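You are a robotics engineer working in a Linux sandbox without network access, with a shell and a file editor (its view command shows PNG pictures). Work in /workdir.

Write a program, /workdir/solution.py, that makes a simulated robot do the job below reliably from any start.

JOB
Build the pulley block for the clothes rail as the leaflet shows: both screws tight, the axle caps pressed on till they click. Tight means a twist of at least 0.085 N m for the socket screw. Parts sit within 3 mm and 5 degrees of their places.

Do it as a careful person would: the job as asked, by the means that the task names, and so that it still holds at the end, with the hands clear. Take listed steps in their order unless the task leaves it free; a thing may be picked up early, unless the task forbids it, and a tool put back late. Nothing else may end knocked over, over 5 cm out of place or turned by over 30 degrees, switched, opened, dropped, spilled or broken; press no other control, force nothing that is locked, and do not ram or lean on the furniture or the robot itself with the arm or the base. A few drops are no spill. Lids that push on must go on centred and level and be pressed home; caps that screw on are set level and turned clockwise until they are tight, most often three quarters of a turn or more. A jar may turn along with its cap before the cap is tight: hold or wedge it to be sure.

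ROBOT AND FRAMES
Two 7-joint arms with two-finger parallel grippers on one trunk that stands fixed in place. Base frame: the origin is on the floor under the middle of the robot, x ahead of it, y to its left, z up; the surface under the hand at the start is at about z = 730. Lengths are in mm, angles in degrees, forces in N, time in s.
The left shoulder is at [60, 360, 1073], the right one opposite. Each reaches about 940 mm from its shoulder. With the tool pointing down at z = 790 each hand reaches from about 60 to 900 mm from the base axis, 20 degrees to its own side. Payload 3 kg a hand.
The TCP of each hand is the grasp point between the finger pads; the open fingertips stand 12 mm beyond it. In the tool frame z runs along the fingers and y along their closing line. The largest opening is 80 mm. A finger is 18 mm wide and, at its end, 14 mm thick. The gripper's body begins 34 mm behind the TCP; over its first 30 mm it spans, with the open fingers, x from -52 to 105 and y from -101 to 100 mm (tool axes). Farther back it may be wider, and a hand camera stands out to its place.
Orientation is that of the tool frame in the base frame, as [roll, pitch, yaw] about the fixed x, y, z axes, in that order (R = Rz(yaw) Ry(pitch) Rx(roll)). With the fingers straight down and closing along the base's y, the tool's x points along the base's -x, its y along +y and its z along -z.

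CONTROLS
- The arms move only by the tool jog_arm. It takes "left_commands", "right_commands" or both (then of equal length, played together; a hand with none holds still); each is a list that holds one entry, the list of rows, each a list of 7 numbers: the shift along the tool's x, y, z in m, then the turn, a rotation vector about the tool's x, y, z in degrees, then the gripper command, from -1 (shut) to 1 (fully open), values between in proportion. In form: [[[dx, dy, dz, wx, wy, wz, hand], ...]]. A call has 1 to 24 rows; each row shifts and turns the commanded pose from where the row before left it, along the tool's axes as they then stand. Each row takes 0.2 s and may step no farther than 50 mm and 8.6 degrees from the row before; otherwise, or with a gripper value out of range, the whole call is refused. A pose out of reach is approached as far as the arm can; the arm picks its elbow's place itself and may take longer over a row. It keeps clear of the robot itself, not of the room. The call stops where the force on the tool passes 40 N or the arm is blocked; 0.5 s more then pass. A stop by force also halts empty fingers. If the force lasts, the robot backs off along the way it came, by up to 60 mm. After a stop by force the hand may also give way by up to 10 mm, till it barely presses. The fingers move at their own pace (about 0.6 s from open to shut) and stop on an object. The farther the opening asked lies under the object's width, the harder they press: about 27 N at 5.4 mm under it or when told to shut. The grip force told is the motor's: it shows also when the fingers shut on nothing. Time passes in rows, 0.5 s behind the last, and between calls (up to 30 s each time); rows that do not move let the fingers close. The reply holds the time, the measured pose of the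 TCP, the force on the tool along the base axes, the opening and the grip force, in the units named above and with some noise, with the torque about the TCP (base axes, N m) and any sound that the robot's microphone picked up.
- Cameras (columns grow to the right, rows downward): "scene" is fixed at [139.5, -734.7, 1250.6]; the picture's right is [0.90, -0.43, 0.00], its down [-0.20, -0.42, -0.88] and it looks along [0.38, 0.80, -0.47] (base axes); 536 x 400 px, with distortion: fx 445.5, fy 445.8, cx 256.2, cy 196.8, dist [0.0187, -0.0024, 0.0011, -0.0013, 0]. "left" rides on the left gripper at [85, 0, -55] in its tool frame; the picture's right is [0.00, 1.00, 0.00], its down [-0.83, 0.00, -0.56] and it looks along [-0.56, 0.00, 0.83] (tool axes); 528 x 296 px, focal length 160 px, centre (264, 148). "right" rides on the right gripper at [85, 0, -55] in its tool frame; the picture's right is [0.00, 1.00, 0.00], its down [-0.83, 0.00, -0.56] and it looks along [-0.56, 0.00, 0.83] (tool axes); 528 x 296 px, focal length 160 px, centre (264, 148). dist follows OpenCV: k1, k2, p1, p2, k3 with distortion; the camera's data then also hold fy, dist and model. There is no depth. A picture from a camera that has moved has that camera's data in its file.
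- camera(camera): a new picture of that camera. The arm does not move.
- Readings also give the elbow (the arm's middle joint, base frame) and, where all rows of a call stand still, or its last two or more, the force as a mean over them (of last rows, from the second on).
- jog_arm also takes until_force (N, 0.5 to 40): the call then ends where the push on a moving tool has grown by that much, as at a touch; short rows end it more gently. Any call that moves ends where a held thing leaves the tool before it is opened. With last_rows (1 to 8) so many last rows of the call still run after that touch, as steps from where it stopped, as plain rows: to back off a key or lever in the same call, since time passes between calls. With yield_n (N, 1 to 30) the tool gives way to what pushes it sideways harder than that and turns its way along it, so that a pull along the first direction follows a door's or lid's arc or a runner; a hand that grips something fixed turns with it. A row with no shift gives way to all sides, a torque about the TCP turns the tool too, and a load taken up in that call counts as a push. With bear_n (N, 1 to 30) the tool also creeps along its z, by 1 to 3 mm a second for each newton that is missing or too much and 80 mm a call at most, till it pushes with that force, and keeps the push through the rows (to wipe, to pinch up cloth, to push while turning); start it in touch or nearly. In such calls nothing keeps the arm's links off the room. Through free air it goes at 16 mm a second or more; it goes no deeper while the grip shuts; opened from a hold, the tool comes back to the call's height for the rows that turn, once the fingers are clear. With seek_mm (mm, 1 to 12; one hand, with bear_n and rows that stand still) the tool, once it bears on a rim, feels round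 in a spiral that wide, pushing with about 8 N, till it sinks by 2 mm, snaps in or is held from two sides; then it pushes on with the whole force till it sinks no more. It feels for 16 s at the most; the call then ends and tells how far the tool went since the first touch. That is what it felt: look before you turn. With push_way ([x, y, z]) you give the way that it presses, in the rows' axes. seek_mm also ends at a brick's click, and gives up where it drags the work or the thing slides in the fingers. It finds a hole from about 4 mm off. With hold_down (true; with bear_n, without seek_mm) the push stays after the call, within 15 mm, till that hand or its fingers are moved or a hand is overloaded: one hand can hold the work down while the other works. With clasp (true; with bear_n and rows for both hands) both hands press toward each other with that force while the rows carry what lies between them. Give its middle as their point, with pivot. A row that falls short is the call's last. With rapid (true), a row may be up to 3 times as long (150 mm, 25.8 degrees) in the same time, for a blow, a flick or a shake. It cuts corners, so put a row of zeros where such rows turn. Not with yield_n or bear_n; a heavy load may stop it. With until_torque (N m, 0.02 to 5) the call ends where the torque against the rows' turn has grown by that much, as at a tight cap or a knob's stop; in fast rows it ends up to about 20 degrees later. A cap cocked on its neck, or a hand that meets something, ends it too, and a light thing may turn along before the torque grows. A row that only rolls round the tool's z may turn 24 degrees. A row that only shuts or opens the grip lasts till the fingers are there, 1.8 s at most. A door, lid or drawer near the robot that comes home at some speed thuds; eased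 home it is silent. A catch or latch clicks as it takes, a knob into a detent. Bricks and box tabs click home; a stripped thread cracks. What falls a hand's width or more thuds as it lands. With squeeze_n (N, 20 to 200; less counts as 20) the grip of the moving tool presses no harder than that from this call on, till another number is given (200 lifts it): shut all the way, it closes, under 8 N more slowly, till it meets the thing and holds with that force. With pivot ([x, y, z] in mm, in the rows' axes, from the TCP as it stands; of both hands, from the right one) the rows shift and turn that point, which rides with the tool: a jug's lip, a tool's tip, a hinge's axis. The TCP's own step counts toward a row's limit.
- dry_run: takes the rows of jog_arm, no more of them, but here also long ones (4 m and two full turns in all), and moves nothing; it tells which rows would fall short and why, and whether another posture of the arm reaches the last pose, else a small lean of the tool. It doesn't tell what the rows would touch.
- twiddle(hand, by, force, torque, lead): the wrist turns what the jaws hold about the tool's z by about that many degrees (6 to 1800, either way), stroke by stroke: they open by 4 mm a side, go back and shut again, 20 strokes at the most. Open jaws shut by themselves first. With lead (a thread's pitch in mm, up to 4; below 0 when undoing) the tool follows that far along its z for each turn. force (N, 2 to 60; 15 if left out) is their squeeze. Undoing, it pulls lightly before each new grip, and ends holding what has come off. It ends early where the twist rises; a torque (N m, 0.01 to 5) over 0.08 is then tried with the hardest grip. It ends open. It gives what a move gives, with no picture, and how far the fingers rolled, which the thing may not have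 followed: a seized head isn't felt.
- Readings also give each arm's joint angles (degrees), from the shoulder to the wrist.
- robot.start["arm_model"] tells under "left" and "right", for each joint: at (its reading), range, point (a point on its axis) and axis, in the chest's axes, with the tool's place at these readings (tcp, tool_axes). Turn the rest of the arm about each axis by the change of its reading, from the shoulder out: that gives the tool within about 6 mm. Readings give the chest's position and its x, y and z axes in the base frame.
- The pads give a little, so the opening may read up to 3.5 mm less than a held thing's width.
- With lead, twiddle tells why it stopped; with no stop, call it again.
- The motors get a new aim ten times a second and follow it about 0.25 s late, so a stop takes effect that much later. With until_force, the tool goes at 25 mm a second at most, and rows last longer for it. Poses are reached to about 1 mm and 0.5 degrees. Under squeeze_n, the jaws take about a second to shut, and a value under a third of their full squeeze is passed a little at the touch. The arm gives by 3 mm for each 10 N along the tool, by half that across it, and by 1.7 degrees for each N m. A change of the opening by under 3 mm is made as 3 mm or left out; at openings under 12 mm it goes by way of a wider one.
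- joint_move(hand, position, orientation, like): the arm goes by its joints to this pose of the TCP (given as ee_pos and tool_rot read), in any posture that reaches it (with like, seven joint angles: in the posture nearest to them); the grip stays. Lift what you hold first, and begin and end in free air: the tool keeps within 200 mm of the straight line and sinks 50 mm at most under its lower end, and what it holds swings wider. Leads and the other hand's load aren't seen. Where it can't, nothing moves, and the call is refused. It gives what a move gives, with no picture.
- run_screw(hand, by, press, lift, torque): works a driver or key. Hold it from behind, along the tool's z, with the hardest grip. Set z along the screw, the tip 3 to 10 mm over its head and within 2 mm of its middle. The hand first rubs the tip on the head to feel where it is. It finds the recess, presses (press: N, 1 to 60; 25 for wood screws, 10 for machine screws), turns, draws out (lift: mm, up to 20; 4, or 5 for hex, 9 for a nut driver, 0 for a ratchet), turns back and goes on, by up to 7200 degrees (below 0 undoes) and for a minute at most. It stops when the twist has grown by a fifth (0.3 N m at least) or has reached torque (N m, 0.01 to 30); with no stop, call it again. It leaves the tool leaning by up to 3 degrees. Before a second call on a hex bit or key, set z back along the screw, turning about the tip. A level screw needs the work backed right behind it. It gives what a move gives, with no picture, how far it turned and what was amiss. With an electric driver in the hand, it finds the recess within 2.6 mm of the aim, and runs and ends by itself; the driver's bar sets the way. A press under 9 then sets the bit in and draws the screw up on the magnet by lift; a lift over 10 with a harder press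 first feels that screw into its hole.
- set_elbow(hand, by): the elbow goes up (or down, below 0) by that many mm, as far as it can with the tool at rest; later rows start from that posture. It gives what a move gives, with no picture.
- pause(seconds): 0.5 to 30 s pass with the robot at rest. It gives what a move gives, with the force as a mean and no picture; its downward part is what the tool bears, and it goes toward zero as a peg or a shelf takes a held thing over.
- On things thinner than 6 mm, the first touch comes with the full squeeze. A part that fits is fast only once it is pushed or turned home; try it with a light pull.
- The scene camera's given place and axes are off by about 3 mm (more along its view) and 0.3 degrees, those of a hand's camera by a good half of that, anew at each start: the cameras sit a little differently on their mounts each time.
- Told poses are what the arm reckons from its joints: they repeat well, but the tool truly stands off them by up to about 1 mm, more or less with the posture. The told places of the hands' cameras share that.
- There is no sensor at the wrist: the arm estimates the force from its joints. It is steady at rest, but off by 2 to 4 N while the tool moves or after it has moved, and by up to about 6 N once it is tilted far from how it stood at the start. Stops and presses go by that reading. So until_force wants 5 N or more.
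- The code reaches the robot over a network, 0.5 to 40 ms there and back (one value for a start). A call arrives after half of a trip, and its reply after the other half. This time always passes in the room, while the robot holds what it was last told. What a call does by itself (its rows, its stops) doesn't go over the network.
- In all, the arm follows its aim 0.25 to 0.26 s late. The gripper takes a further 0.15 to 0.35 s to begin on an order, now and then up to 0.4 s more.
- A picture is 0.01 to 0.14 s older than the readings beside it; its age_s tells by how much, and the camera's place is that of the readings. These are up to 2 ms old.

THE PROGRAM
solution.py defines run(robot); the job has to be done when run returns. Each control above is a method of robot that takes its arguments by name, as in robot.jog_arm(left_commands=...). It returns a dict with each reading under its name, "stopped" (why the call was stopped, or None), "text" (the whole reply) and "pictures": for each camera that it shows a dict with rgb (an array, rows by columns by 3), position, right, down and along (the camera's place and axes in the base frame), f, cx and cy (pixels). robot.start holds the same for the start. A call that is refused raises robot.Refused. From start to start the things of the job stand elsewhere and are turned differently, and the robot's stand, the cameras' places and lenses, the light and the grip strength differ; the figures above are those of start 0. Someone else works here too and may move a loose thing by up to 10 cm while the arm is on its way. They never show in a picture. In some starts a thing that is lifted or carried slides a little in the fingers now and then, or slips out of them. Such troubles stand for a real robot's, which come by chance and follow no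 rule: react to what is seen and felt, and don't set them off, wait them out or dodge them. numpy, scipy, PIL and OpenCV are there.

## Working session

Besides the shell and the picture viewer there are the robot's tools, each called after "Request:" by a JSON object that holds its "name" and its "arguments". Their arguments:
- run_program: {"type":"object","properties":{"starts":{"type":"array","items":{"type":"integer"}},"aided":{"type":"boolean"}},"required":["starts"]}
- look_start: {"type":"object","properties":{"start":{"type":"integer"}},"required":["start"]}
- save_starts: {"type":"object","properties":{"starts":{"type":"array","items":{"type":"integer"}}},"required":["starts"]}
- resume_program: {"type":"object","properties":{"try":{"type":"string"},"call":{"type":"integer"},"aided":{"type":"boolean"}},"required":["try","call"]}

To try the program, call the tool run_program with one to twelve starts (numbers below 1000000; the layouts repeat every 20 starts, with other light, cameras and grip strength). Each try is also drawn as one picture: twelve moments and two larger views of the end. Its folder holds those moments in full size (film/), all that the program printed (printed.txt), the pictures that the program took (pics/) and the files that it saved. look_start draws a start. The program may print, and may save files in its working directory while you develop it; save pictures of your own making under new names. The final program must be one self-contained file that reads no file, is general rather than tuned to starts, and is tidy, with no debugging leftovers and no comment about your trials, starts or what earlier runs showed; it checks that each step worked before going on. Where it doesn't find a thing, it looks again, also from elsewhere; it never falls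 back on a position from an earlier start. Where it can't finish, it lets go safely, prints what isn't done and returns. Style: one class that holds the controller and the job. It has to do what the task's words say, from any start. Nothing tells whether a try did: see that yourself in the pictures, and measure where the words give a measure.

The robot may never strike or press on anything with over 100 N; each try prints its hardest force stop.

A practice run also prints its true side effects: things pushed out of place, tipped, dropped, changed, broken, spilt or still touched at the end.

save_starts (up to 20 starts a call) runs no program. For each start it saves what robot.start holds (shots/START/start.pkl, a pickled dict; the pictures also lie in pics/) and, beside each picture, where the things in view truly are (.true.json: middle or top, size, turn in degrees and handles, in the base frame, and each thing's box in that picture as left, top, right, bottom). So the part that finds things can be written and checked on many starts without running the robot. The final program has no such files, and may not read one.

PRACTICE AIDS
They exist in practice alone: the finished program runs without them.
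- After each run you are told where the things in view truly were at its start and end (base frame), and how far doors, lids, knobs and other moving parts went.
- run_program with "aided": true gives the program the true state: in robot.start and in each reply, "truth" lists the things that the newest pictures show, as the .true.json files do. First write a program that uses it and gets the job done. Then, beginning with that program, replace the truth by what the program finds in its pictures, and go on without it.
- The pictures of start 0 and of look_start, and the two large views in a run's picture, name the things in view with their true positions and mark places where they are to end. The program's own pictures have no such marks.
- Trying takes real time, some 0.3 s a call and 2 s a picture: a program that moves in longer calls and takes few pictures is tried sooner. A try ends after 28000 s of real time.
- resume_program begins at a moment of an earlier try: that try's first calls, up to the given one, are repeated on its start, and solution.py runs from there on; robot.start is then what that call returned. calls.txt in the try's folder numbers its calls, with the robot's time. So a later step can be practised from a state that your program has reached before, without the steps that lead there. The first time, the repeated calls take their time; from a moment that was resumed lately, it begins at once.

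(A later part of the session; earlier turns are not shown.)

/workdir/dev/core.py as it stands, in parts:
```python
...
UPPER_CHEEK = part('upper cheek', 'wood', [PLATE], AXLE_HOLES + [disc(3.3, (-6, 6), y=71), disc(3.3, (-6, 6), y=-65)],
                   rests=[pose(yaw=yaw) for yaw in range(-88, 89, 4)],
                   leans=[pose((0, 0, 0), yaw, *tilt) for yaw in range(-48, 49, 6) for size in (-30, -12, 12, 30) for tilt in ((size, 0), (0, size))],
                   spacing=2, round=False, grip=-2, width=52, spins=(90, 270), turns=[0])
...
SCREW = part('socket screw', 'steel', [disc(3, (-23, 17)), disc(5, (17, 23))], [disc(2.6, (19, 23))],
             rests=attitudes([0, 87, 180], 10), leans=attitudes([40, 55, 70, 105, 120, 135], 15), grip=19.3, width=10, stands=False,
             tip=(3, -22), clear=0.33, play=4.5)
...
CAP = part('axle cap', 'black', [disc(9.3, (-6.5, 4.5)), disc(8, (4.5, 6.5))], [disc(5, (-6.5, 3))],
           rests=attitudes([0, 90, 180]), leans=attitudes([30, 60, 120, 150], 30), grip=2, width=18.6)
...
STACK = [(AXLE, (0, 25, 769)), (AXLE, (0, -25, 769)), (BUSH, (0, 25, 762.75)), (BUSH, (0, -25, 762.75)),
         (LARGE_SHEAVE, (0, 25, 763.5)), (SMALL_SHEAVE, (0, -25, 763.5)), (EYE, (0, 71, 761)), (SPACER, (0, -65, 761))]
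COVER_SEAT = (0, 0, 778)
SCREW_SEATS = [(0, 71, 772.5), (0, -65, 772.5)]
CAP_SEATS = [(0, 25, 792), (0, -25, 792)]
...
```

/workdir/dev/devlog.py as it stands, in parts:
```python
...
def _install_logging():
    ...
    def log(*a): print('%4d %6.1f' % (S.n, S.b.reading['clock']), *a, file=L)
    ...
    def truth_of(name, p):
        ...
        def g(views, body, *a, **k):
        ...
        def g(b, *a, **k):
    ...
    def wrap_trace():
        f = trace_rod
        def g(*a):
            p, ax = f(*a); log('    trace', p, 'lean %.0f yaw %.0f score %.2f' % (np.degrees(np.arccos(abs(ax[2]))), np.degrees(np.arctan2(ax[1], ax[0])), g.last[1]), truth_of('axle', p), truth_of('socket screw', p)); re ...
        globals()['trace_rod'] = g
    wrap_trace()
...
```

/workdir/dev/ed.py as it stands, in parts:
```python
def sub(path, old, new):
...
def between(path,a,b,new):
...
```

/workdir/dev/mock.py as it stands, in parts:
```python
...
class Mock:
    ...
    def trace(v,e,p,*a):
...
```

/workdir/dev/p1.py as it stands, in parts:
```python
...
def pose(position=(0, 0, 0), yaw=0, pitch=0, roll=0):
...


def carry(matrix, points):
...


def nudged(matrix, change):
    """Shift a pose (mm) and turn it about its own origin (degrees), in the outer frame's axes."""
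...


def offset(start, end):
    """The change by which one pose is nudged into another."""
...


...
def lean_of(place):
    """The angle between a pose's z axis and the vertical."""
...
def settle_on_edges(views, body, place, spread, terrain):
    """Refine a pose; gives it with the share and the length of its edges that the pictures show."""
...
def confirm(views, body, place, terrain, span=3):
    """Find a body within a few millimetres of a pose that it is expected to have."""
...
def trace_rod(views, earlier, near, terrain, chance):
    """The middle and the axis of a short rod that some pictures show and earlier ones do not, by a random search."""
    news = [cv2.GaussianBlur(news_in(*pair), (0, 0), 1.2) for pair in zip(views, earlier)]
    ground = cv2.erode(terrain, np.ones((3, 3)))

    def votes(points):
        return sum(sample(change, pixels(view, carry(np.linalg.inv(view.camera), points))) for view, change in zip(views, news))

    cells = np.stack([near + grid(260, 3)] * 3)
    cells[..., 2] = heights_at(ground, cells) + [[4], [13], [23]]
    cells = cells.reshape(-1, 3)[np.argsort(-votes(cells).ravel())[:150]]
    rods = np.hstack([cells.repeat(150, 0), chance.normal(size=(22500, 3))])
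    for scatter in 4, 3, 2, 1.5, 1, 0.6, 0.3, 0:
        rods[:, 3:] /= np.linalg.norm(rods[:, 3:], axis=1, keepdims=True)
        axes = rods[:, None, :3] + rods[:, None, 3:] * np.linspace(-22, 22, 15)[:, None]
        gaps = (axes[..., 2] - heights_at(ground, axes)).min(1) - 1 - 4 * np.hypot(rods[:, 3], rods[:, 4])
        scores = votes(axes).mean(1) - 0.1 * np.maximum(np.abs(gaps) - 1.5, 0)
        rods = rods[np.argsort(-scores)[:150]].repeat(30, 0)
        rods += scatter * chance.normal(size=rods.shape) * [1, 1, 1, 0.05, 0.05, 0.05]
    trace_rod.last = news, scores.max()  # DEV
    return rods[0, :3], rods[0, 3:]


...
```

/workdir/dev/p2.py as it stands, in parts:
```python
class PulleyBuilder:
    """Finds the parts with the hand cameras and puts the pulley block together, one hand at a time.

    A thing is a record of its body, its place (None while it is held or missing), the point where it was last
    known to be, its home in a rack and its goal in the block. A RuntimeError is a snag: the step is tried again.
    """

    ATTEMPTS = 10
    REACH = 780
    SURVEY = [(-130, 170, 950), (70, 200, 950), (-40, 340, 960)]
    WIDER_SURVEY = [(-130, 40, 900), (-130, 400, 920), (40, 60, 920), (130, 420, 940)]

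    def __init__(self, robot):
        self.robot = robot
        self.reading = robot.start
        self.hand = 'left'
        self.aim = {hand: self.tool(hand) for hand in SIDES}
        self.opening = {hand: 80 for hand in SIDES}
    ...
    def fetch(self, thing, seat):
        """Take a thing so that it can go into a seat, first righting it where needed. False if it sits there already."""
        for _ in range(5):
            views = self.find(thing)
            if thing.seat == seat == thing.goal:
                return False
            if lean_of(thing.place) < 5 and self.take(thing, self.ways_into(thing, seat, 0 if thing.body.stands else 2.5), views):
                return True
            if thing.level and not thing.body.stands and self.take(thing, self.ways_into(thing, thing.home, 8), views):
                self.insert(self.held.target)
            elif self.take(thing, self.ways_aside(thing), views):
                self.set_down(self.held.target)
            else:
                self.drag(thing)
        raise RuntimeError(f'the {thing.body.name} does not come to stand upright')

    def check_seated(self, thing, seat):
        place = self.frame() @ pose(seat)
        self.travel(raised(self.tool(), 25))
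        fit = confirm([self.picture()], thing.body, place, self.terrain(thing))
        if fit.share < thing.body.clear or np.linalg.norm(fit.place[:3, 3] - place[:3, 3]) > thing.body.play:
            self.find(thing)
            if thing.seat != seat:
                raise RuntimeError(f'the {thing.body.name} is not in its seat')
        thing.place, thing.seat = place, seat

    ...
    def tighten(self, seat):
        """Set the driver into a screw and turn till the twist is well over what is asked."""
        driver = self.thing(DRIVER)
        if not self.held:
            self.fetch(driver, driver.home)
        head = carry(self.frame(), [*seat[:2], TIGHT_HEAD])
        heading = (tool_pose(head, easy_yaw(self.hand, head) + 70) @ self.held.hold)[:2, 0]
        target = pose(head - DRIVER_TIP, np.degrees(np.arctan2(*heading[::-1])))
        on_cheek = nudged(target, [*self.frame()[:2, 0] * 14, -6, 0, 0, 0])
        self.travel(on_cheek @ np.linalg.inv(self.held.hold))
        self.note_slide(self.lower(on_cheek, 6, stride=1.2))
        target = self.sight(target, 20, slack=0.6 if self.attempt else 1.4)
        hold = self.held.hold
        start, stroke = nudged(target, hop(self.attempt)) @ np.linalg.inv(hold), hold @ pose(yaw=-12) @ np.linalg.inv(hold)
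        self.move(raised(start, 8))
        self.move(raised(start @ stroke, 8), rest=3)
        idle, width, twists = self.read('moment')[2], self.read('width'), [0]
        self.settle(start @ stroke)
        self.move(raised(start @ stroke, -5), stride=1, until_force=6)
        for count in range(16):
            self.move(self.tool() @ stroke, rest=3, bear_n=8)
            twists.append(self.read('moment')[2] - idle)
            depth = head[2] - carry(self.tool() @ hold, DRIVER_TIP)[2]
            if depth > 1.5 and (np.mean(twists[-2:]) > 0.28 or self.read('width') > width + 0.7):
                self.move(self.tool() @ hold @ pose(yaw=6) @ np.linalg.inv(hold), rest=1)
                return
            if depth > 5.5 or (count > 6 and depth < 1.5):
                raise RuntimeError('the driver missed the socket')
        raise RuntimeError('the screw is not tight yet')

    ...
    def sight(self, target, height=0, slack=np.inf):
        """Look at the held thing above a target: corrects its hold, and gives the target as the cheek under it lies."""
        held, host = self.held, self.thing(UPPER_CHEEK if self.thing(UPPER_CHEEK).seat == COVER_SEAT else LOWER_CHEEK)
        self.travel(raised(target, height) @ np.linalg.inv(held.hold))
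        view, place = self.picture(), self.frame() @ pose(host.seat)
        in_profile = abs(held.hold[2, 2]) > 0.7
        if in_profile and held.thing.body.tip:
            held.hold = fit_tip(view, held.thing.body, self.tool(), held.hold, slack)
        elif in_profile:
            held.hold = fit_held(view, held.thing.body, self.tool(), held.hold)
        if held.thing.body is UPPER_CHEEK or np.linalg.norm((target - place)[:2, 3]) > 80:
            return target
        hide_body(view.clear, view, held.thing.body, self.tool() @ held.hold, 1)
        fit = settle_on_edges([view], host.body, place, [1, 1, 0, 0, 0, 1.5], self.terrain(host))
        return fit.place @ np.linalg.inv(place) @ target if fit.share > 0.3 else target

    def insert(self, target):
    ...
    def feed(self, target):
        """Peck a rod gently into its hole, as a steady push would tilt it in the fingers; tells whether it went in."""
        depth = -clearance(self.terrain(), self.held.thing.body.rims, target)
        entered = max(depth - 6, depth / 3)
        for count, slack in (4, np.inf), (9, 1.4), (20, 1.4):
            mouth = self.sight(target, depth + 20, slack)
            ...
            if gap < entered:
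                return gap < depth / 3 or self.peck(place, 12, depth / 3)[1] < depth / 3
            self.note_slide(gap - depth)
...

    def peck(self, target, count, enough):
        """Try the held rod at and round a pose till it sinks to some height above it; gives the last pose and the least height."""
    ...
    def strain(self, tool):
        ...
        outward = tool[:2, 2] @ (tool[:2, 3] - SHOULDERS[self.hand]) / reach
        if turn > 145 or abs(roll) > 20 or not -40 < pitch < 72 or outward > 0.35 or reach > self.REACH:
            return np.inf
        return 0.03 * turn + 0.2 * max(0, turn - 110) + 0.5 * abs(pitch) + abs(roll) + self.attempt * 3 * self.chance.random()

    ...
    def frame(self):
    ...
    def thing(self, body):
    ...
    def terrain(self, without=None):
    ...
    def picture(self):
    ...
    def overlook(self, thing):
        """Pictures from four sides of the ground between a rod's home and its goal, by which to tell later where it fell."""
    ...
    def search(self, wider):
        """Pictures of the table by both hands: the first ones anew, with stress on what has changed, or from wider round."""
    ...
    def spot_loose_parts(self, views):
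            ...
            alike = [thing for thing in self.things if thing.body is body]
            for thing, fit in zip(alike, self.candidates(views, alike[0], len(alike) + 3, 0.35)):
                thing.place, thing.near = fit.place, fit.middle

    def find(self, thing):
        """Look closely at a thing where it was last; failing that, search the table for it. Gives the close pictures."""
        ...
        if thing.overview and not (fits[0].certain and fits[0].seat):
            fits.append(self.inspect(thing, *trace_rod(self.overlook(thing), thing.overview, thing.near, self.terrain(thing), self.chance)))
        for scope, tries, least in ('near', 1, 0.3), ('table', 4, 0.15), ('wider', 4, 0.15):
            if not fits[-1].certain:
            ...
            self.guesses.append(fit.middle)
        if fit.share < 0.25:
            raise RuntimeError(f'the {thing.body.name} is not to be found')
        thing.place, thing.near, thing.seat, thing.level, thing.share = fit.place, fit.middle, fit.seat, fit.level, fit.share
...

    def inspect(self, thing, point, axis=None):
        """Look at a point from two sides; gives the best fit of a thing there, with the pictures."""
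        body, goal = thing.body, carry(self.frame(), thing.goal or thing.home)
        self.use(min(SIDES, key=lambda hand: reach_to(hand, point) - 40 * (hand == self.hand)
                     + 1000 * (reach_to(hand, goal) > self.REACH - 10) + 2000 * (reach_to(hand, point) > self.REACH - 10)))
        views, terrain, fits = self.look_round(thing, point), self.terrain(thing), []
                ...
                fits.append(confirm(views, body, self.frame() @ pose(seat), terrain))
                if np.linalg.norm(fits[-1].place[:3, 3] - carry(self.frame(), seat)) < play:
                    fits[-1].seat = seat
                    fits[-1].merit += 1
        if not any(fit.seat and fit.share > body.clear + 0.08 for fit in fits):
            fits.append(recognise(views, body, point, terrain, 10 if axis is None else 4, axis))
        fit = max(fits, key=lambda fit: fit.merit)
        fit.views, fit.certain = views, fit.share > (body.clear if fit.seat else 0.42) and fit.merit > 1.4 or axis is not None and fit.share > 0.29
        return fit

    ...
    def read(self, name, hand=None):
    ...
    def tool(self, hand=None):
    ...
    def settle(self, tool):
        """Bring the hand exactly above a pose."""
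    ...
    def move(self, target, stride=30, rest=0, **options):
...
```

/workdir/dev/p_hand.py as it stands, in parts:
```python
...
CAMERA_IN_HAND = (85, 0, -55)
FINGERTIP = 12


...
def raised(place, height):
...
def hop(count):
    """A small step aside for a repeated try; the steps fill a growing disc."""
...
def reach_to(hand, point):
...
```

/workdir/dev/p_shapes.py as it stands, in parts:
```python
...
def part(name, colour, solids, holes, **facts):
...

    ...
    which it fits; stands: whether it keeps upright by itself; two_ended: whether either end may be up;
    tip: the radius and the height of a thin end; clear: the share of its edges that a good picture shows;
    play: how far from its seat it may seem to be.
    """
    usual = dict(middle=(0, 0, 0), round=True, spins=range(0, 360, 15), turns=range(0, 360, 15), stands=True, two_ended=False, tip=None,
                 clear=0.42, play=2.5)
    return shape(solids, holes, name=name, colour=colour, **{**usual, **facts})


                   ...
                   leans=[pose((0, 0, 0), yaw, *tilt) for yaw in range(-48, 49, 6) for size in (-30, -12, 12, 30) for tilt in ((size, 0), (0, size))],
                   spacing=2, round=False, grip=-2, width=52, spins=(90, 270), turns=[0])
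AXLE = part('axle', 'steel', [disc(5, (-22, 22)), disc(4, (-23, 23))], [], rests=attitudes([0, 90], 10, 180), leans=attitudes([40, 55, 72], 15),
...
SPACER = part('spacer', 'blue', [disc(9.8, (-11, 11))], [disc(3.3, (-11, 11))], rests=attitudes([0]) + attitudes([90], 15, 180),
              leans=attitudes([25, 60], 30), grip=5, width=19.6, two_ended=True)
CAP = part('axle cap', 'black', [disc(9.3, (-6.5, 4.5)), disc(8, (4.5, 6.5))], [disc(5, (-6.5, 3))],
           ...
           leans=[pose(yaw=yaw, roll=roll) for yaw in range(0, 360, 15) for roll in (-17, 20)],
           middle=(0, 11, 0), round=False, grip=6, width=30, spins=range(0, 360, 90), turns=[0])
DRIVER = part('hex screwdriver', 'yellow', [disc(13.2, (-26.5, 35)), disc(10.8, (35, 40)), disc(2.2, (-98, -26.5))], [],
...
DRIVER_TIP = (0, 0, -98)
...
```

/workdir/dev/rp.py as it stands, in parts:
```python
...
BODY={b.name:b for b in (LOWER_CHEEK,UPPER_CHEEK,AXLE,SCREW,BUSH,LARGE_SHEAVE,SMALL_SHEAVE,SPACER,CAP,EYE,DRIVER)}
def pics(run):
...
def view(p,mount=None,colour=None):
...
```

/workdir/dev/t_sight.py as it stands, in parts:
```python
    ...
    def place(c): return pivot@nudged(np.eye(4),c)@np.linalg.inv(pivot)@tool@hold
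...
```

```bash
cd /workdir/dev; cat t_tilt.py; cat x_rods.py; cat smoke.py; cat mock.py | head -70; cat build.py; ls ../runs | tail -30
```

```text
from rp import *
import glob,re,os,collections
D=collections.defaultdict(list)
for d in sorted(glob.glob('../runs/0{19,21,24}*'))+[d for d in sorted(glob.glob('../runs/*')) if os.path.basename(d)[:3] in('019','021','024')]:
    run=os.path.basename(d); P=None; ctx=''
    for l in open(d+'/log.txt'):
        w=l.split()
        if len(w)>2 and w[2] in('FIND','TAKE','CHECK_SEATED'): ctx=w[2]
        m=re.search(r'confirm ([12]) (spacer|hanging eye) .*share (\S+).*tilt (\d+)',l)
        if not m or ctx=='TAKE' or float(m[3])<.4: continue
        P=P or pics(run); n=int(w[0]); ps=[P[k] for k in sorted(P) if k<=n][-int(m[1]):]; V=[view(p) for p in ps]; b=BODY[m[2]]
        seat=[s for q,s in STACK if q is b][0]; place=ps[-1]['frame']@pose(seat); ter=terrain(ps[-1],(b.name,place))
        f=confirm(V,b,place,ter); g=settle_on_edges(V,b,f.place,[1,1,1.5,6,6,2],ter)
        D[m[2],m[1]].append((round(lean_of(g.place),1),round(g.place[2,3]-761,1),int(m[4]),round(g.share-f.share,2)))
for k in D: print(k,len(D[k]),sorted(D[k],reverse=True)[:8],[x for x in D[k] if x[2]>3])
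def MAIN(b):
    global LIMIT
    rng = np.random.default_rng(int(b.robot.start['pictures']['scene']['rgb'].sum()))
    plan, jog, out = [], b.jog, []
    def drop(rows, **options):
        name = b.held and b.held.thing.body.name
        if name in plan and not options and len(rows) > 2 and np.abs(np.array(rows)[:, :2]).sum() > 40:
            plan.remove(name); k = int(rng.integers(0, min(len(rows), 21))); held = b.held
            b.log('DROP', name, k, len(rows))
            rows = [list(r) for r in rows[:k + 3]]
            for r in rows[k:]: r[6] = min(80, held.width + 16)
            b.held = None; jog(rows); jog([[0] * 6 + [min(80, held.width + 16)]]); 
            b.opening[b.hand] = min(80, held.width + 16)
            held.thing.near = carry(b.tool() @ held.hold, held.thing.body.middle)
            held.thing.near[2] = heights_at(b.terrain(), held.thing.near) + 8
            raise RuntimeError(f'DRILL the {name} slipped')
        return jog(rows, **options)
    b.jog = drop
    def step(title, *a, drops=None):
        global LIMIT
        t = b.reading['clock']; LIMIT = t + 330; ok = False
        if drops: plan.append(drops)
        try:
            with __import__('contextlib').redirect_stdout(__import__('io').StringIO()): ok = b.persist(title, *a)
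        except TimeoutError: b.log('TIMEOUT')
        except Exception: b.log(_tb.format_exc())
        if drops or not ok: out.append('%s:%s(%d s, %d)' % (title, 'ok' if ok else 'FAIL', b.reading['clock'] - t, b.attempt))
        LIMIT = b.reading['clock'] + 100
        if not ok and b.held:
            held, b.held = b.held, None
            b.travel(tool_pose((330, 400 * SIDES[b.hand], 800))); b.set_fingers(60)
        return ok
    PulleyBuilder.ATTEMPTS = 6
    step('prepare', b.prepare)
    a, s = rng.integers(0, 2, 2)
    for k in 0, 1: step('axle', b.fit, *STACK[k], drops='axle' if k == a else None)
    for k in 6, 7: step('part', b.fit, *STACK[k])
    if step('cover', b.cover):
        for k in range(s + 1):
            if step('screw', b.fit, SCREW, SCREW_SEATS[k], drops='socket screw' if k == s else None) and k < s: step('run', b.run_in, SCREW_SEATS[k])
    def carry_driver():
        driver = b.thing(DRIVER)
        if not b.held: b.fetch(driver, driver.home)
        b.travel(tool_pose(carry(b.frame(), (0, -65, 905)), easy_yaw(b.hand, carry(b.frame(), (0, -65, 905))) + 70))
    if step('driver', carry_driver, drops='hex screwdriver'): step('return', b.return_driver)
    print(*out)
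"""smoke.py: runs ../solution.py's MAIN (dev build) on the mock, with the logging, in /tmp/smoke"""
import os,sys,runpy,importlib.util
import mock
from mock import *
Ls=layouts(); spec=importlib.util.spec_from_file_location('sol','../solution.py'); sol=importlib.util.module_from_spec(spec)
src=open('../solution.py').read(); head,tail=src.split('import pickle as _pickle',1)
m=Mock(Ls[int(sys.argv[1])],0,1); b=attach(m); os.makedirs('/tmp/smoke',exist_ok=True); os.chdir('/tmp/smoke')
rd=m.read
def read(*a):
    r=rd(*a); r.update({h+'_contact_force':[0,0,0] for h in SIDES}); return r
m.read=read; m.start=read(None); m.start['pictures']={'scene':{'rgb':np.full(3,int(sys.argv[1]))}}
core.PulleyBuilder=type(b); core.match_bench.score=0
tail=tail.replace("def crop(views, fit, title):","def crop(views, fit, title):\n        return").replace("    wrap_held()\n","").replace("    wrap_trace()\n","")
exec('import pickle as _pickle'+tail,vars(core)); core.run(m)
print(os.popen("grep -E 'DROP|SNAG|Error|TIMEOUT|END' log.txt | cut -c1-120 | head -20").read())
"""Crude kinematic stand-in to exercise the job logic."""
import core,sys
from t_plan import *
class Mock:
    Refused=ValueError
    def __init__(s,L,slip=0,seed=0):
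        w=world(L); s.F=w.frame(); s.ground=w.ground; s.obj=[Record(body=t.body,place=t.place.copy()) for t in w.things]
        s.T={h:tool_pose((480,250*SIDES[h],1000)) for h in SIDES}; s.w={h:80 for h in SIDES}; s.held=s.drag=None; s.t=0; s.tw=0; s.rng=np.random.default_rng(seed); s.slip=slip; s.pics=0
        s.start=s.read(None)
    def read(s,stop,text=''):
        r=dict(stopped=stop,text=text,clock=s.t)
        for h in SIDES: r.update({h+'_ee_pos':s.T[h][:3,3],h+'_tool_rot':Rotation.from_matrix(s.T[h][:3,:3]).as_euler('xyz',degrees=True),h+'_width':s.w[h],h+'_moment':[0,0,s.tw]})
        return r
    def dry_run(s,**k): return dict(text='every row is in reach')
    def ter(s,o):
        t=s.ground.copy()
        for p in s.obj:
            if p is not o: stamp(t,p.body,p.place)
        return t
    def seat(s,o):
        for b,p in STACK+[(UPPER_CHEEK,COVER_SEAT)]+CHEEKS+RACKED+[(SCREW,q) for q in SCREW_SEATS]+[(CAP,q) for q in CAP_SEATS]:
            q=carry(s.F,p)
            if b is o.body and np.linalg.norm((q-o.place[:3,3])[:2])<2 and (lean_of(o.place)<5 or b.two_ended and lean_of(o.place)>175): return q
    def rest(s,o,rand=False):
        q=None if rand else s.seat(o)
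        if q is not None: o.place=pose(q,np.degrees(np.arctan2(o.place[1,0],o.place[0,0]))); return
        if rand: a=o.body.rests[s.rng.integers(len(o.body.rests))]; o.place=nudged(a,[*(o.place[:3,3]+s.rng.normal(0,12,3)),0,0,0])
        else:
            z=o.place[:3,2]; l=min({round(lean_of(a)) for a in o.body.rests},key=lambda l:abs(l-lean_of(o.place)))
            o.place=pose(o.place[:3,3],np.degrees(np.arctan2(z[1],z[0]) if l%180 else np.arctan2(-o.place[0,1],o.place[1,1])),l)
        o.place=raised(o.place,-clearance(s.ter(o),o.body.rims,o.place))
    def jog_arm(s,until_force=None,bear_n=None,seek_mm=None,push_way=None,**k):
        (key,(rows,)),=k.items(); h=key.split('_')[0]; assert 1<=len(rows)<=24; s.t+=.5; text=''
        for r in rows:
            r=np.array(r); s.t+=.2; pure=not r[3:5].any()
            assert np.linalg.norm(r[:3])<=.05 and np.linalg.norm(r[3:6])<=(24.001 if pure else 8.6) and -1<=r[6]<=1,r
            s.T[h]=s.T[h]@nudged(np.eye(4),[*r[:3]*1000,*r[3:6]]); op=(r[6]+1)*40; T=s.T[h]
            if s.held:
                o=s.held; o.place=T@o.hold; q=s.seat(o)
                if op>s.w[h]: s.held=None; s.w[h]=op; s.rest(o)
                elif until_force and q is not None and o.place[2,3]<q[2]: s.T[h]=raised(T,q[2]-o.place[2,3]); return s.read('force')
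                elif not until_force and not bear_n and np.linalg.norm(r[:2])>.005 and s.rng.random()<s.slip:
                    s.held=None; s.w[h]=0; s.rest(o,True); print('   DROP',o.body.name,o.place[:3,3],round(lean_of(o.place))); return s.read('left')
                s.tw=s.tw+.02 if bear_n else 0
            else:
                ys=np.arange(-s.w[h]/2,s.w[h]/2,.25); P=np.array([[x,y,z] for x in (-4,0,4) for z in range(-4,12) for y in ys]); new=op
                if op<s.w[h]:
                  for o in s.obj:
                    ins=distance(o.body,carry(np.linalg.inv(o.place)@T,P))<0
                    if ins.any():
                        new=np.ptp(P[ins,1]); 
                        if not (o.body is SCREW and T[2,3]<798.6 and s.seat(o) is not None and s.seat(o)[2]>770): s.held=o; o.hold=np.linalg.inv(T)@o.place
                if new==0 and until_force==15 and s.drag is not None: s.drag.place=nudged(s.drag.place,[*(T[:3,:3]@r[:3]*1000)[:2],0,0,0,0]); s.drag.place=raised(s.drag.place,-clearance(s.ter(s.drag),s.drag.body.rims,s.drag.place))
                elif new==0 and until_force==6:
                  P=carry(T,[[x,y,12] for x in range(-9,10) for y in range(-14,15)])
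                  for o in s.obj:
                    if s.seat(o) is None and (distance(o.body,carry(np.linalg.inv(o.place),P))<0).any(): s.drag=o; print('   touch',o.body.name); s.w[h]=0; return s.read('force')
                s.w[h]=new
                if until_force and new==0 and 797<T[2,3]<802 and s.seat(Record(body=SCREW,place=pose(T[:3,3]))) is not None: return s.read('force')
                if until_force and until_force>15: return s.read('force','heard: snap')
        return s.read(None)
def attach(m):
    def near(body,p,span):
        c=[o for o in m.obj if o.body is body and np.linalg.norm((carry(o.place,body.middle)-p)[:2])<span]
        return c[0] if c else None
    def F(body,place,ok): return Record(body=body,place=place.copy(),middle=carry(place,body.middle),share=.7*ok,merit=6*ok,seat=None,level=True)
    def confirm(views,body,place,terrain,span=3):
        o=near(body,carry(place,body.middle),4); ok=o is not None and abs(lean_of(o.place)-lean_of(place))<6 and abs(o.place[2,3]-place[2,3])<7
        return F(body,nudged(place,[*(o.place-place)[:3,3],0,0,0]) if ok else place,ok)
    def recognise(views,body,p,terrain,span,axis=None):
"""build.py [final | extra.py]"""
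import sys, os
os.chdir(os.path.dirname(os.path.abspath(__file__)))
text = '\n\n\n'.join(open(f).read().strip('\n') for f in ('p1.py', 'p_shapes.py', 'p_hand.py', 'p_bench.py', 'p2.py')) + '\n'
open('core.py', 'w').write(text)
if sys.argv[1:] == ['final']:
    text = ''.join(l for l in text.splitlines(True) if not l.rstrip().endswith('# DEV'))
else:
    text += '\n\n' + open('devlog.py').read() + ''.join('\n\n' + open(f).read() for f in sys.argv[1:])
compile(text, 'solution.py', 'exec')
open('../solution.py', 'w').write(text)
print(len(text.splitlines()), 'lines')
020_start140
020_start141
020_start142
020_start143
021_start132
021_start133
021_start134
021_start135
021_start136
021_start137
021_start138
021_start139
021_start140
021_start141
021_start142
021_start143
022_start142
023_start142
024_start144
024_start145
024_start146
024_start147
024_start148
024_start149
024_start150
024_start151
024_start152
024_start153
024_start154
024_start155
```

```bash
cd /workdir/dev; cp p1.py p1_v5.py; cp p2.py p2_v5.py; cat > t_tilt2.py <<'E'
from rp import *
import glob,re,os,collections
D=collections.defaultdict(list)
SE=STACK+[(UPPER_CHEEK,COVER_SEAT)]+[(CAP,s) for s in CAP_SEATS]+[(SCREW,s) for s in SCREW_SEATS]
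for d in [d for d in sorted(glob.glob('../runs/*')) if os.path.basename(d)[:3] in('019','024')]:
    run=os.path.basename(d); P=None; ctx=''
    for l in open(d+'/log.txt'):
        w=l.split()
        if len(w)>2 and w[2] in('FIND','TAKE','CHECK_SEATED'): ctx=w[2]
        m=re.search(r'confirm (1) (axle cap|axle|flanged bush|large sheave|small sheave|upper cheek|socket screw) \[(.*?)\].*share (\S+).*tilt (\d+)',l)
        if not m or ctx!='CHECK_SEATED' or float(m[4])<.33: continue
        P=P or pics(run); n=int(w[0]); ps=[P[k] for k in sorted(P) if k<=n][-int(m[1]):]; V=[view(p) for p in ps]; b=BODY[m[2]]
        p=np.array(m[3].split(),float)
        seat=min([s for q,s in SE if q is b],key=lambda s:np.linalg.norm(carry(ps[-1]['frame'],s)-p)); place=ps[-1]['frame']@pose(seat); ter=terrain(ps[-1],(b.name,place))
        f=confirm(V,b,place,ter); g=settle_on_edges(V,b,f.place,[1,1,1.5,6,6,2],ter)
        D[m[2]].append((round(lean_of(g.place),1),round(g.place[2,3]-seat[2],1),int(m[5])))
for k in D: print(k,len(D[k]),sorted(D[k],reverse=True)[:6],[x for x in D[k] if 3<x[2]<177])
E
timeout 550 python3 t_tilt2.py 2>&1 | sed 's/np.float64//g'
```

```text
axle 44 [((1.9), (-0.6), 0), ((1.9), (-0.7), 0), ((1.8), (-0.5), 0), ((1.8), (-0.6), 0), ((1.8), (-0.6), 0), ((1.8), (-0.6), 0)] []
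flanged bush 42 [((4.4), (0.2), 0), ((3.8), (-0.0), 0), ((2.6), (-0.0), 0), ((2.6), (-0.1), 0), ((2.4), (-0.0), 0), ((2.4), (-0.1), 0)] []
large sheave 21 [((1.5), (1.0), 0), ((1.5), (0.8), 0), ((1.5), (0.4), 0), ((1.1), (1.0), 0), ((1.0), (1.1), 0), ((1.0), (0.9), 0)] []
small sheave 21 [((1.1), (0.2), 0), ((1.0), (0.0), 0), ((0.9), (0.2), 0), ((0.9), (0.2), 0), ((0.9), (-0.0), 0), ((0.7), (0.1), 0)] []
upper cheek 21 [((0.5), (0.4), 0), ((0.4), (0.3), 0), ((0.3), (0.7), 0), ((0.3), (0.4), 0), ((0.3), (-0.1), 0), ((0.2), (0.6), 0)] []
socket screw 33 [((4.9), (0.7), 0), ((4.3), (-1.0), 0), ((3.4), (-1.0), 0), ((3.4), (-1.0), 0), ((3.2), (-0.9), 0), ((3.2), (-1.1), 0)] []
axle cap 19 [((6.0), (-1.0), 0), ((5.6), (-0.8), 1), ((5.6), (-1.1), 1), ((5.3), (-1.3), 0), ((4.9), (-0.5), 1), ((4.8), (-0.6), 0)] []
```

```bash
cd /workdir/dev; cat > e1.py <<'E'
from ed import *
# driver aim and twist
between('p2.py', "        target = self.sight(target, 20, slack=0.6 if self.attempt else 1.4)\n", "                self.move(self.tool() @ hold @ pose(yaw=6)", '''        self.sight(target, 20, slack=0.6 if self.attempt else 1.4)
        hold = self.held.hold
        start, stroke = nudged(target, hop(self.attempt)) @ np.linalg.inv(hold), hold @ pose(yaw=-12) @ np.linalg.inv(hold)
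        self.move(raised(start, 8))
        self.move(raised(start @ stroke, 8))
        width, twists = self.read('width'), [0]
        self.settle(start @ stroke)
        self.move(raised(start @ stroke, -5), stride=1, until_force=6)
        for count in range(16):
            self.move(self.tool() @ stroke, rest=3, bear_n=8)
            depth = head[2] - carry(self.tool() @ hold, DRIVER_TIP)[2]
            twists.append(self.read('moment')[2] if depth > 1.5 else 0)
            if depth > 1.5 and (np.mean(twists[-2:]) > 0.28 or self.read('width') > width + 0.7):
''')
sub('p2.py', "        return fit.place @ np.linalg.inv(place) @ target if fit.share > 0.3 else target\n",
 "        trust = 0 if fit.share < 0.3 else 0.5 if host.body is UPPER_CHEEK else 1\n        return nudged(target, trust * offset(target, fit.place @ np.linalg.inv(place) @ target))\n")
sub('p2.py', "self.peck(place, 12, depth / 3)[1]", "self.peck(nudged(target, offset(mouth, place)), 12, depth / 3)[1]")
sub('p2.py', "len(alike) + 3, 0.35", "len(alike) + 6, 0.35")
sub('p_shapes.py', "clear=0.42, play=2.5)", "pocketed=False, clear=0.35, play=2.5)")
sub('p_shapes.py', "spins=(90, 270), turns=[0])", "spins=(90, 270), turns=[0], play=3.5)")
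sub('p_shapes.py', "grip=5, width=19.6, two_ended=True)", "grip=5, width=19.6, two_ended=True, pocketed=True)")
sub('p_shapes.py', "spins=range(0, 360, 90), turns=[0])", "spins=range(0, 360, 90), turns=[0], pocketed=True)")
sub('p_shapes.py', "tip: the radius and the height of a thin end; clear: the share of its edges that a good picture shows;\n    play: how far from its seat it may seem to be.",
 "tip: the radius and the height of a thin end; pocketed: whether its seat is a pocket;\n    clear: the share of its edges that a good picture shows; play: how far from its seat it may seem to be.")
sub('p1.py', "def recognise(", '''def sits_at(views, fit, place, play, terrain):
    """Whether a body that was found near a seat is in it, and not beside it or askew on the rim of a pocket."""
    if np.linalg.norm(fit.place[:3, 3] - place[:3, 3]) > play:
        return False
    return not fit.body.pocketed or lean_of(settle_on_edges(views, fit.body, fit.place, [1, 1, 1.5, 6, 6, 2], terrain).place) < 5.3


def recognise(''')
between('p2.py', "        fit = confirm([self.picture()], thing.body, place, self.terrain(thing))\n", "            self.find(thing)\n", '''        views, terrain = [self.picture()], self.terrain(thing)
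        fit = confirm(views, thing.body, place, terrain)
        if fit.share < thing.body.clear + 0.05 or not sits_at(views, fit, place, thing.body.play, terrain):
''')
sub('p2.py', "if np.linalg.norm(fits[-1].place[:3, 3] - carry(self.frame(), seat)) < play:", "if sits_at(views, fits[-1], self.frame() @ pose(seat), play, terrain):")
sub('p2.py', "fit.share > body.clear + 0.08 for", "fit.share > body.clear + 0.13 for")
# reach
sub('p_hand.py', "FINGERTIP = 12\n", "FLANGE_IN_HAND = (0, 0, -207)\nFINGERTIP = 12\n")
sub('p2.py', "    REACH = 780\n", "    LEAST_REACH, REACH = 295, 780\n")
sub('p2.py', "        if turn > 145 or abs(roll) > 20 or not -40 < pitch < 72 or outward > 0.35 or reach > self.REACH:\n",
 "        cramped = reach_to(self.hand, carry(tool, FLANGE_IN_HAND)) < self.LEAST_REACH\n        if turn > 145 or abs(roll) > 20 or not -40 < pitch < 72 or outward > 0.35 or cramped or reach > self.REACH:\n")
sub('p2.py', "- 40 * (hand == self.hand)\n", "- 40 * (hand == self.hand) + 700 * (reach_to(hand, point) < self.LEAST_REACH)\n")
# trace
sub('p1.py', "    trace_rod.last = news, scores.max()  # DEV\n    return rods[0, :3], rods[0, 3:]", "    return Record(middle=rods[0, :3], axis=rods[0, 3:], votes=scores.max())")
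sub('p1.py', '"""The middle and the axis of a short rod that some pictures show and earlier ones do not, by a random search."""', '"""Search at random for a short rod that some pictures show and earlier ones do not; votes: in how many it is new."""')
sub('p2.py', "            fits.append(self.inspect(thing, *trace_rod(self.overlook(thing), thing.overview, thing.near, self.terrain(thing), self.chance)))\n",
'''            trace = trace_rod(self.overlook(thing), thing.overview, thing.near, self.terrain(thing), self.chance)
            if trace.votes > 1.4:
                fits.append(self.inspect(thing, trace.middle, trace.axis))
                fits[-1].certain |= fits[-1].share > (0.2 if trace.votes > 2.5 else 0.29)
''')
sub('p2.py', " and fit.merit > 1.4 or axis is not None and fit.share > 0.29", " and fit.merit > 1.4")
sub('p2.py', "        if fit.share < 0.25:\n            raise RuntimeError(f'the {thing.body.name} is not to be found')", "            if fit.share < 0.25:\n                raise RuntimeError(f'the {thing.body.name} is not to be found')")
between('devlog.py', "            p, ax = f(*a); log('    trace'", "        globals()['trace_rod']", "            r = f(*a); p, ax = r.middle, r.axis; log('    trace', p, 'lean %.0f yaw %.0f score %.2f' % (np.degrees(np.arccos(abs(ax[2]))), np.degrees(np.arctan2(ax[1], ax[0])), r.votes), truth_of('axle', p), truth_of('socket screw', p)); return r\n")
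E
python3 e1.py; sed -n 70,100p mock.py
for s in 135 141 143; do echo == $s; n=$(grep -E "RETURN_DRIVER" ../runs/021_start$s/log.txt | head -1 | awk '{print $1}'); grep -E "DROP hex" ../runs/021_start$s/log.txt; ./dr.sh 021_start$s "hex screwdriver" 16; done
```

```text
    def recognise(views,body,p,terrain,span,axis=None):
        o=near(body,p,span*1.3); return F(body,o.place if o else pose(p),o is not None)
    def trace(v,e,p,*a):
        o=min((o for o in m.obj if o.body.colour=='steel' and m.seat(o) is None),key=lambda o:np.linalg.norm(o.place[:3,3]-p),default=m.obj[0]); return o.place[:3,3],o.place[:3,2]
    core.trace_rod=trace
    core.confirm,core.recognise=confirm,recognise; core.fit_held=core.fit_tip=lambda v,b,t,h,*a:h; core.hide_body=lambda *a:0; core.favour_news=lambda *a:0; core.settle_on_edges=lambda v,b,p,*a:F(b,p,1)
    class B(PulleyBuilder):
        def picture(s): m.pics+=1; return Record(clear=0,tool=s.tool())
        def find_bench(s): s.frames={h:m.F for h in SIDES}; s.furnish(m.F)
        def calibrate(s): s.first_views[s.hand]=s.survey(s.SURVEY)
        def candidates(s,views,thing,count,least):
            body=thing.body
            return [F(body,o.place,1) for o in m.obj if o.body is body and all(t.place is None or np.linalg.norm(t.place[:3,3]-o.place[:3,3])>12 for t in s.things if t.body is body and t is not thing)]
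    return B(m)
if __name__=='__main__':
    Ls=layouts(); slip=float(sys.argv[1])
    for k in map(int,sys.argv[2:]):
        m=Mock(Ls[k%20],slip,k); t=time.time(); print('==',k); attach(m).build(); print('   robot %.0fs pics %d cpu %.0f'%(m.t,m.pics,time.time()-t),flush=True)
== 135
 381  654.4 DROP hex screwdriver 12 16
387 rec 2 [388.8 -174.6 755.5] lean 86 0.58 6.3 T [-1.8 2.6 -0.5] tilt 90 yaw -113
391 rec 2 [386.6 -170.9 754.9] lean 86 0.48 4.9 T [0.4 -1.1 0.1] tilt 90 yaw -113
394 con 1 [382.4 -170.7 755. ] lean 86 0.45 2.7 T [4.6 -1.3 0. ] tilt 90 yaw -113
394 con 3 [387. -171.1 755.1] lean 86 0.46 5.3 T [0. -0.9 -0.1] tilt 90 yaw -113
396 ways 178 ('cost 66', ([-10. , -29.7, -17.3]), ([60., 55., 0.]), 'lean 0')
396 INSERT right 
505 SNAG ('the does not go into its seat')
507 INSERT right 
616 SNAG ('the does not go into its seat')
616 INSERT right 
724 SNAG ('the does not go into its seat')
724 INSERT right 
804 SNAG TimeoutError('dev limit')
== 141
 460  795.2 DROP hex screwdriver 12 17
466 rec 2 [470.4 -96.2 793.9] lean 86 0.44 3.9 T [-2.4 9.2 3.1] tilt 90 yaw 12
469 con 1 [469.3 -90.4 794.1] lean 86 0.56 5.4 T [-1.3 3.4 2.9] tilt 90 yaw 12
469 con 3 [470.4 -95.7 794.9] lean 86 0.46 5.6 T [-2.4 8.7 2.1] tilt 90 yaw 12
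471 ways 19 ('cost 46', ([101.1, 51. , 0. ]), ([89.9, -35. , -0. ]), 'lean 0')
471 INSERT right 
511 SNAG ('the does not go into its seat')
513 INSERT right 
568 con 1 [539.2 -252.4 815. ] 0.04 -2.6 T [-71.2 164.4 -18. ] tilt 90 yaw 10
573 rec 2 [468.2 -90.4 797.5] lean 86 0.50 5.6 T [-0.2 2.4 -0.5] tilt 90 yaw 10
573 SNAG ('the is not in its seat')
578 rec 2 [468.2 -90.1 797.2] lean 86 0.51 5.9 T [-0.2 2.1 -0.2] tilt 90 yaw 10
581 con 1 [468.1 -88.3 797.3] lean 86 0.58 5.6 T [-0.1 0.3 -0.3] tilt 90 yaw 10
581 con 3 [468.1 -88.9 797.8] lean 86 0.52 7.4 T [-0.1 0.9 -0.8] tilt 90 yaw 10
584 ways 50 ('cost 47', ([100.6, 51. , 0. ]), ([59.9, -35. , -0. ]), 'lean 0')
584 INSERT right 
615 con 2 [540.9 -252. 814.9] 0.47 3.8 T [-0.9 -1. 0.1] tilt 2 yaw -97
== 143
 432  743.7 DROP hex screwdriver 16 17
438 rec 2 [576.5 -15.9 766.7] lean 111 0.38 1.5 T [-14.5 -2.1 5.3] tilt 105 yaw 168
442 rec 2 [560.1 -14.7 772.8] lean 98 0.51 5.5 T [1.9 -3.3 -0.8] tilt 105 yaw 168
445 con 1 [559.8 -14.5 773.4] lean 98 0.40 2.2 T [2.2 -3.5 -1.4] tilt 105 yaw 168
445 con 3 [558.1 -14.8 773.1] lean 98 0.47 5.9 T [3.9 -3.2 -1.1] tilt 105 yaw 168
448 ways 18 ('cost 4', ([-5.1, 3. , -0.6]), ([1.5, -5. , 0. ]), 'lean 90')
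448 SET_DOWN right 
457 rec 2 [328. -54.4 755.6] lean 86 0.52 6.1 T [2. -1.6 -0.6] tilt 90 yaw 92
460 con 1 [333.5 -54.3 756. ] lean 86 0.48 3.3 T [-3.5 -1.7 -1. ] tilt 90 yaw 92
460 con 3 [328. -54.4 756. ] lean 86 0.48 5.8 T [2. -1.6 -1. ] tilt 90 yaw 92
462 ways 11 ('cost 71', ([186.9, -15.3, -15.5]), ([74.9, 70. , -0. ]), 'lean 0')
462 INSERT right 
572 SNAG ('the does not go into its seat')
574 INSERT right 
681 SNAG ('the does not go into its seat')
681 INSERT right 
788 SNAG ('the does not go into its seat')
```

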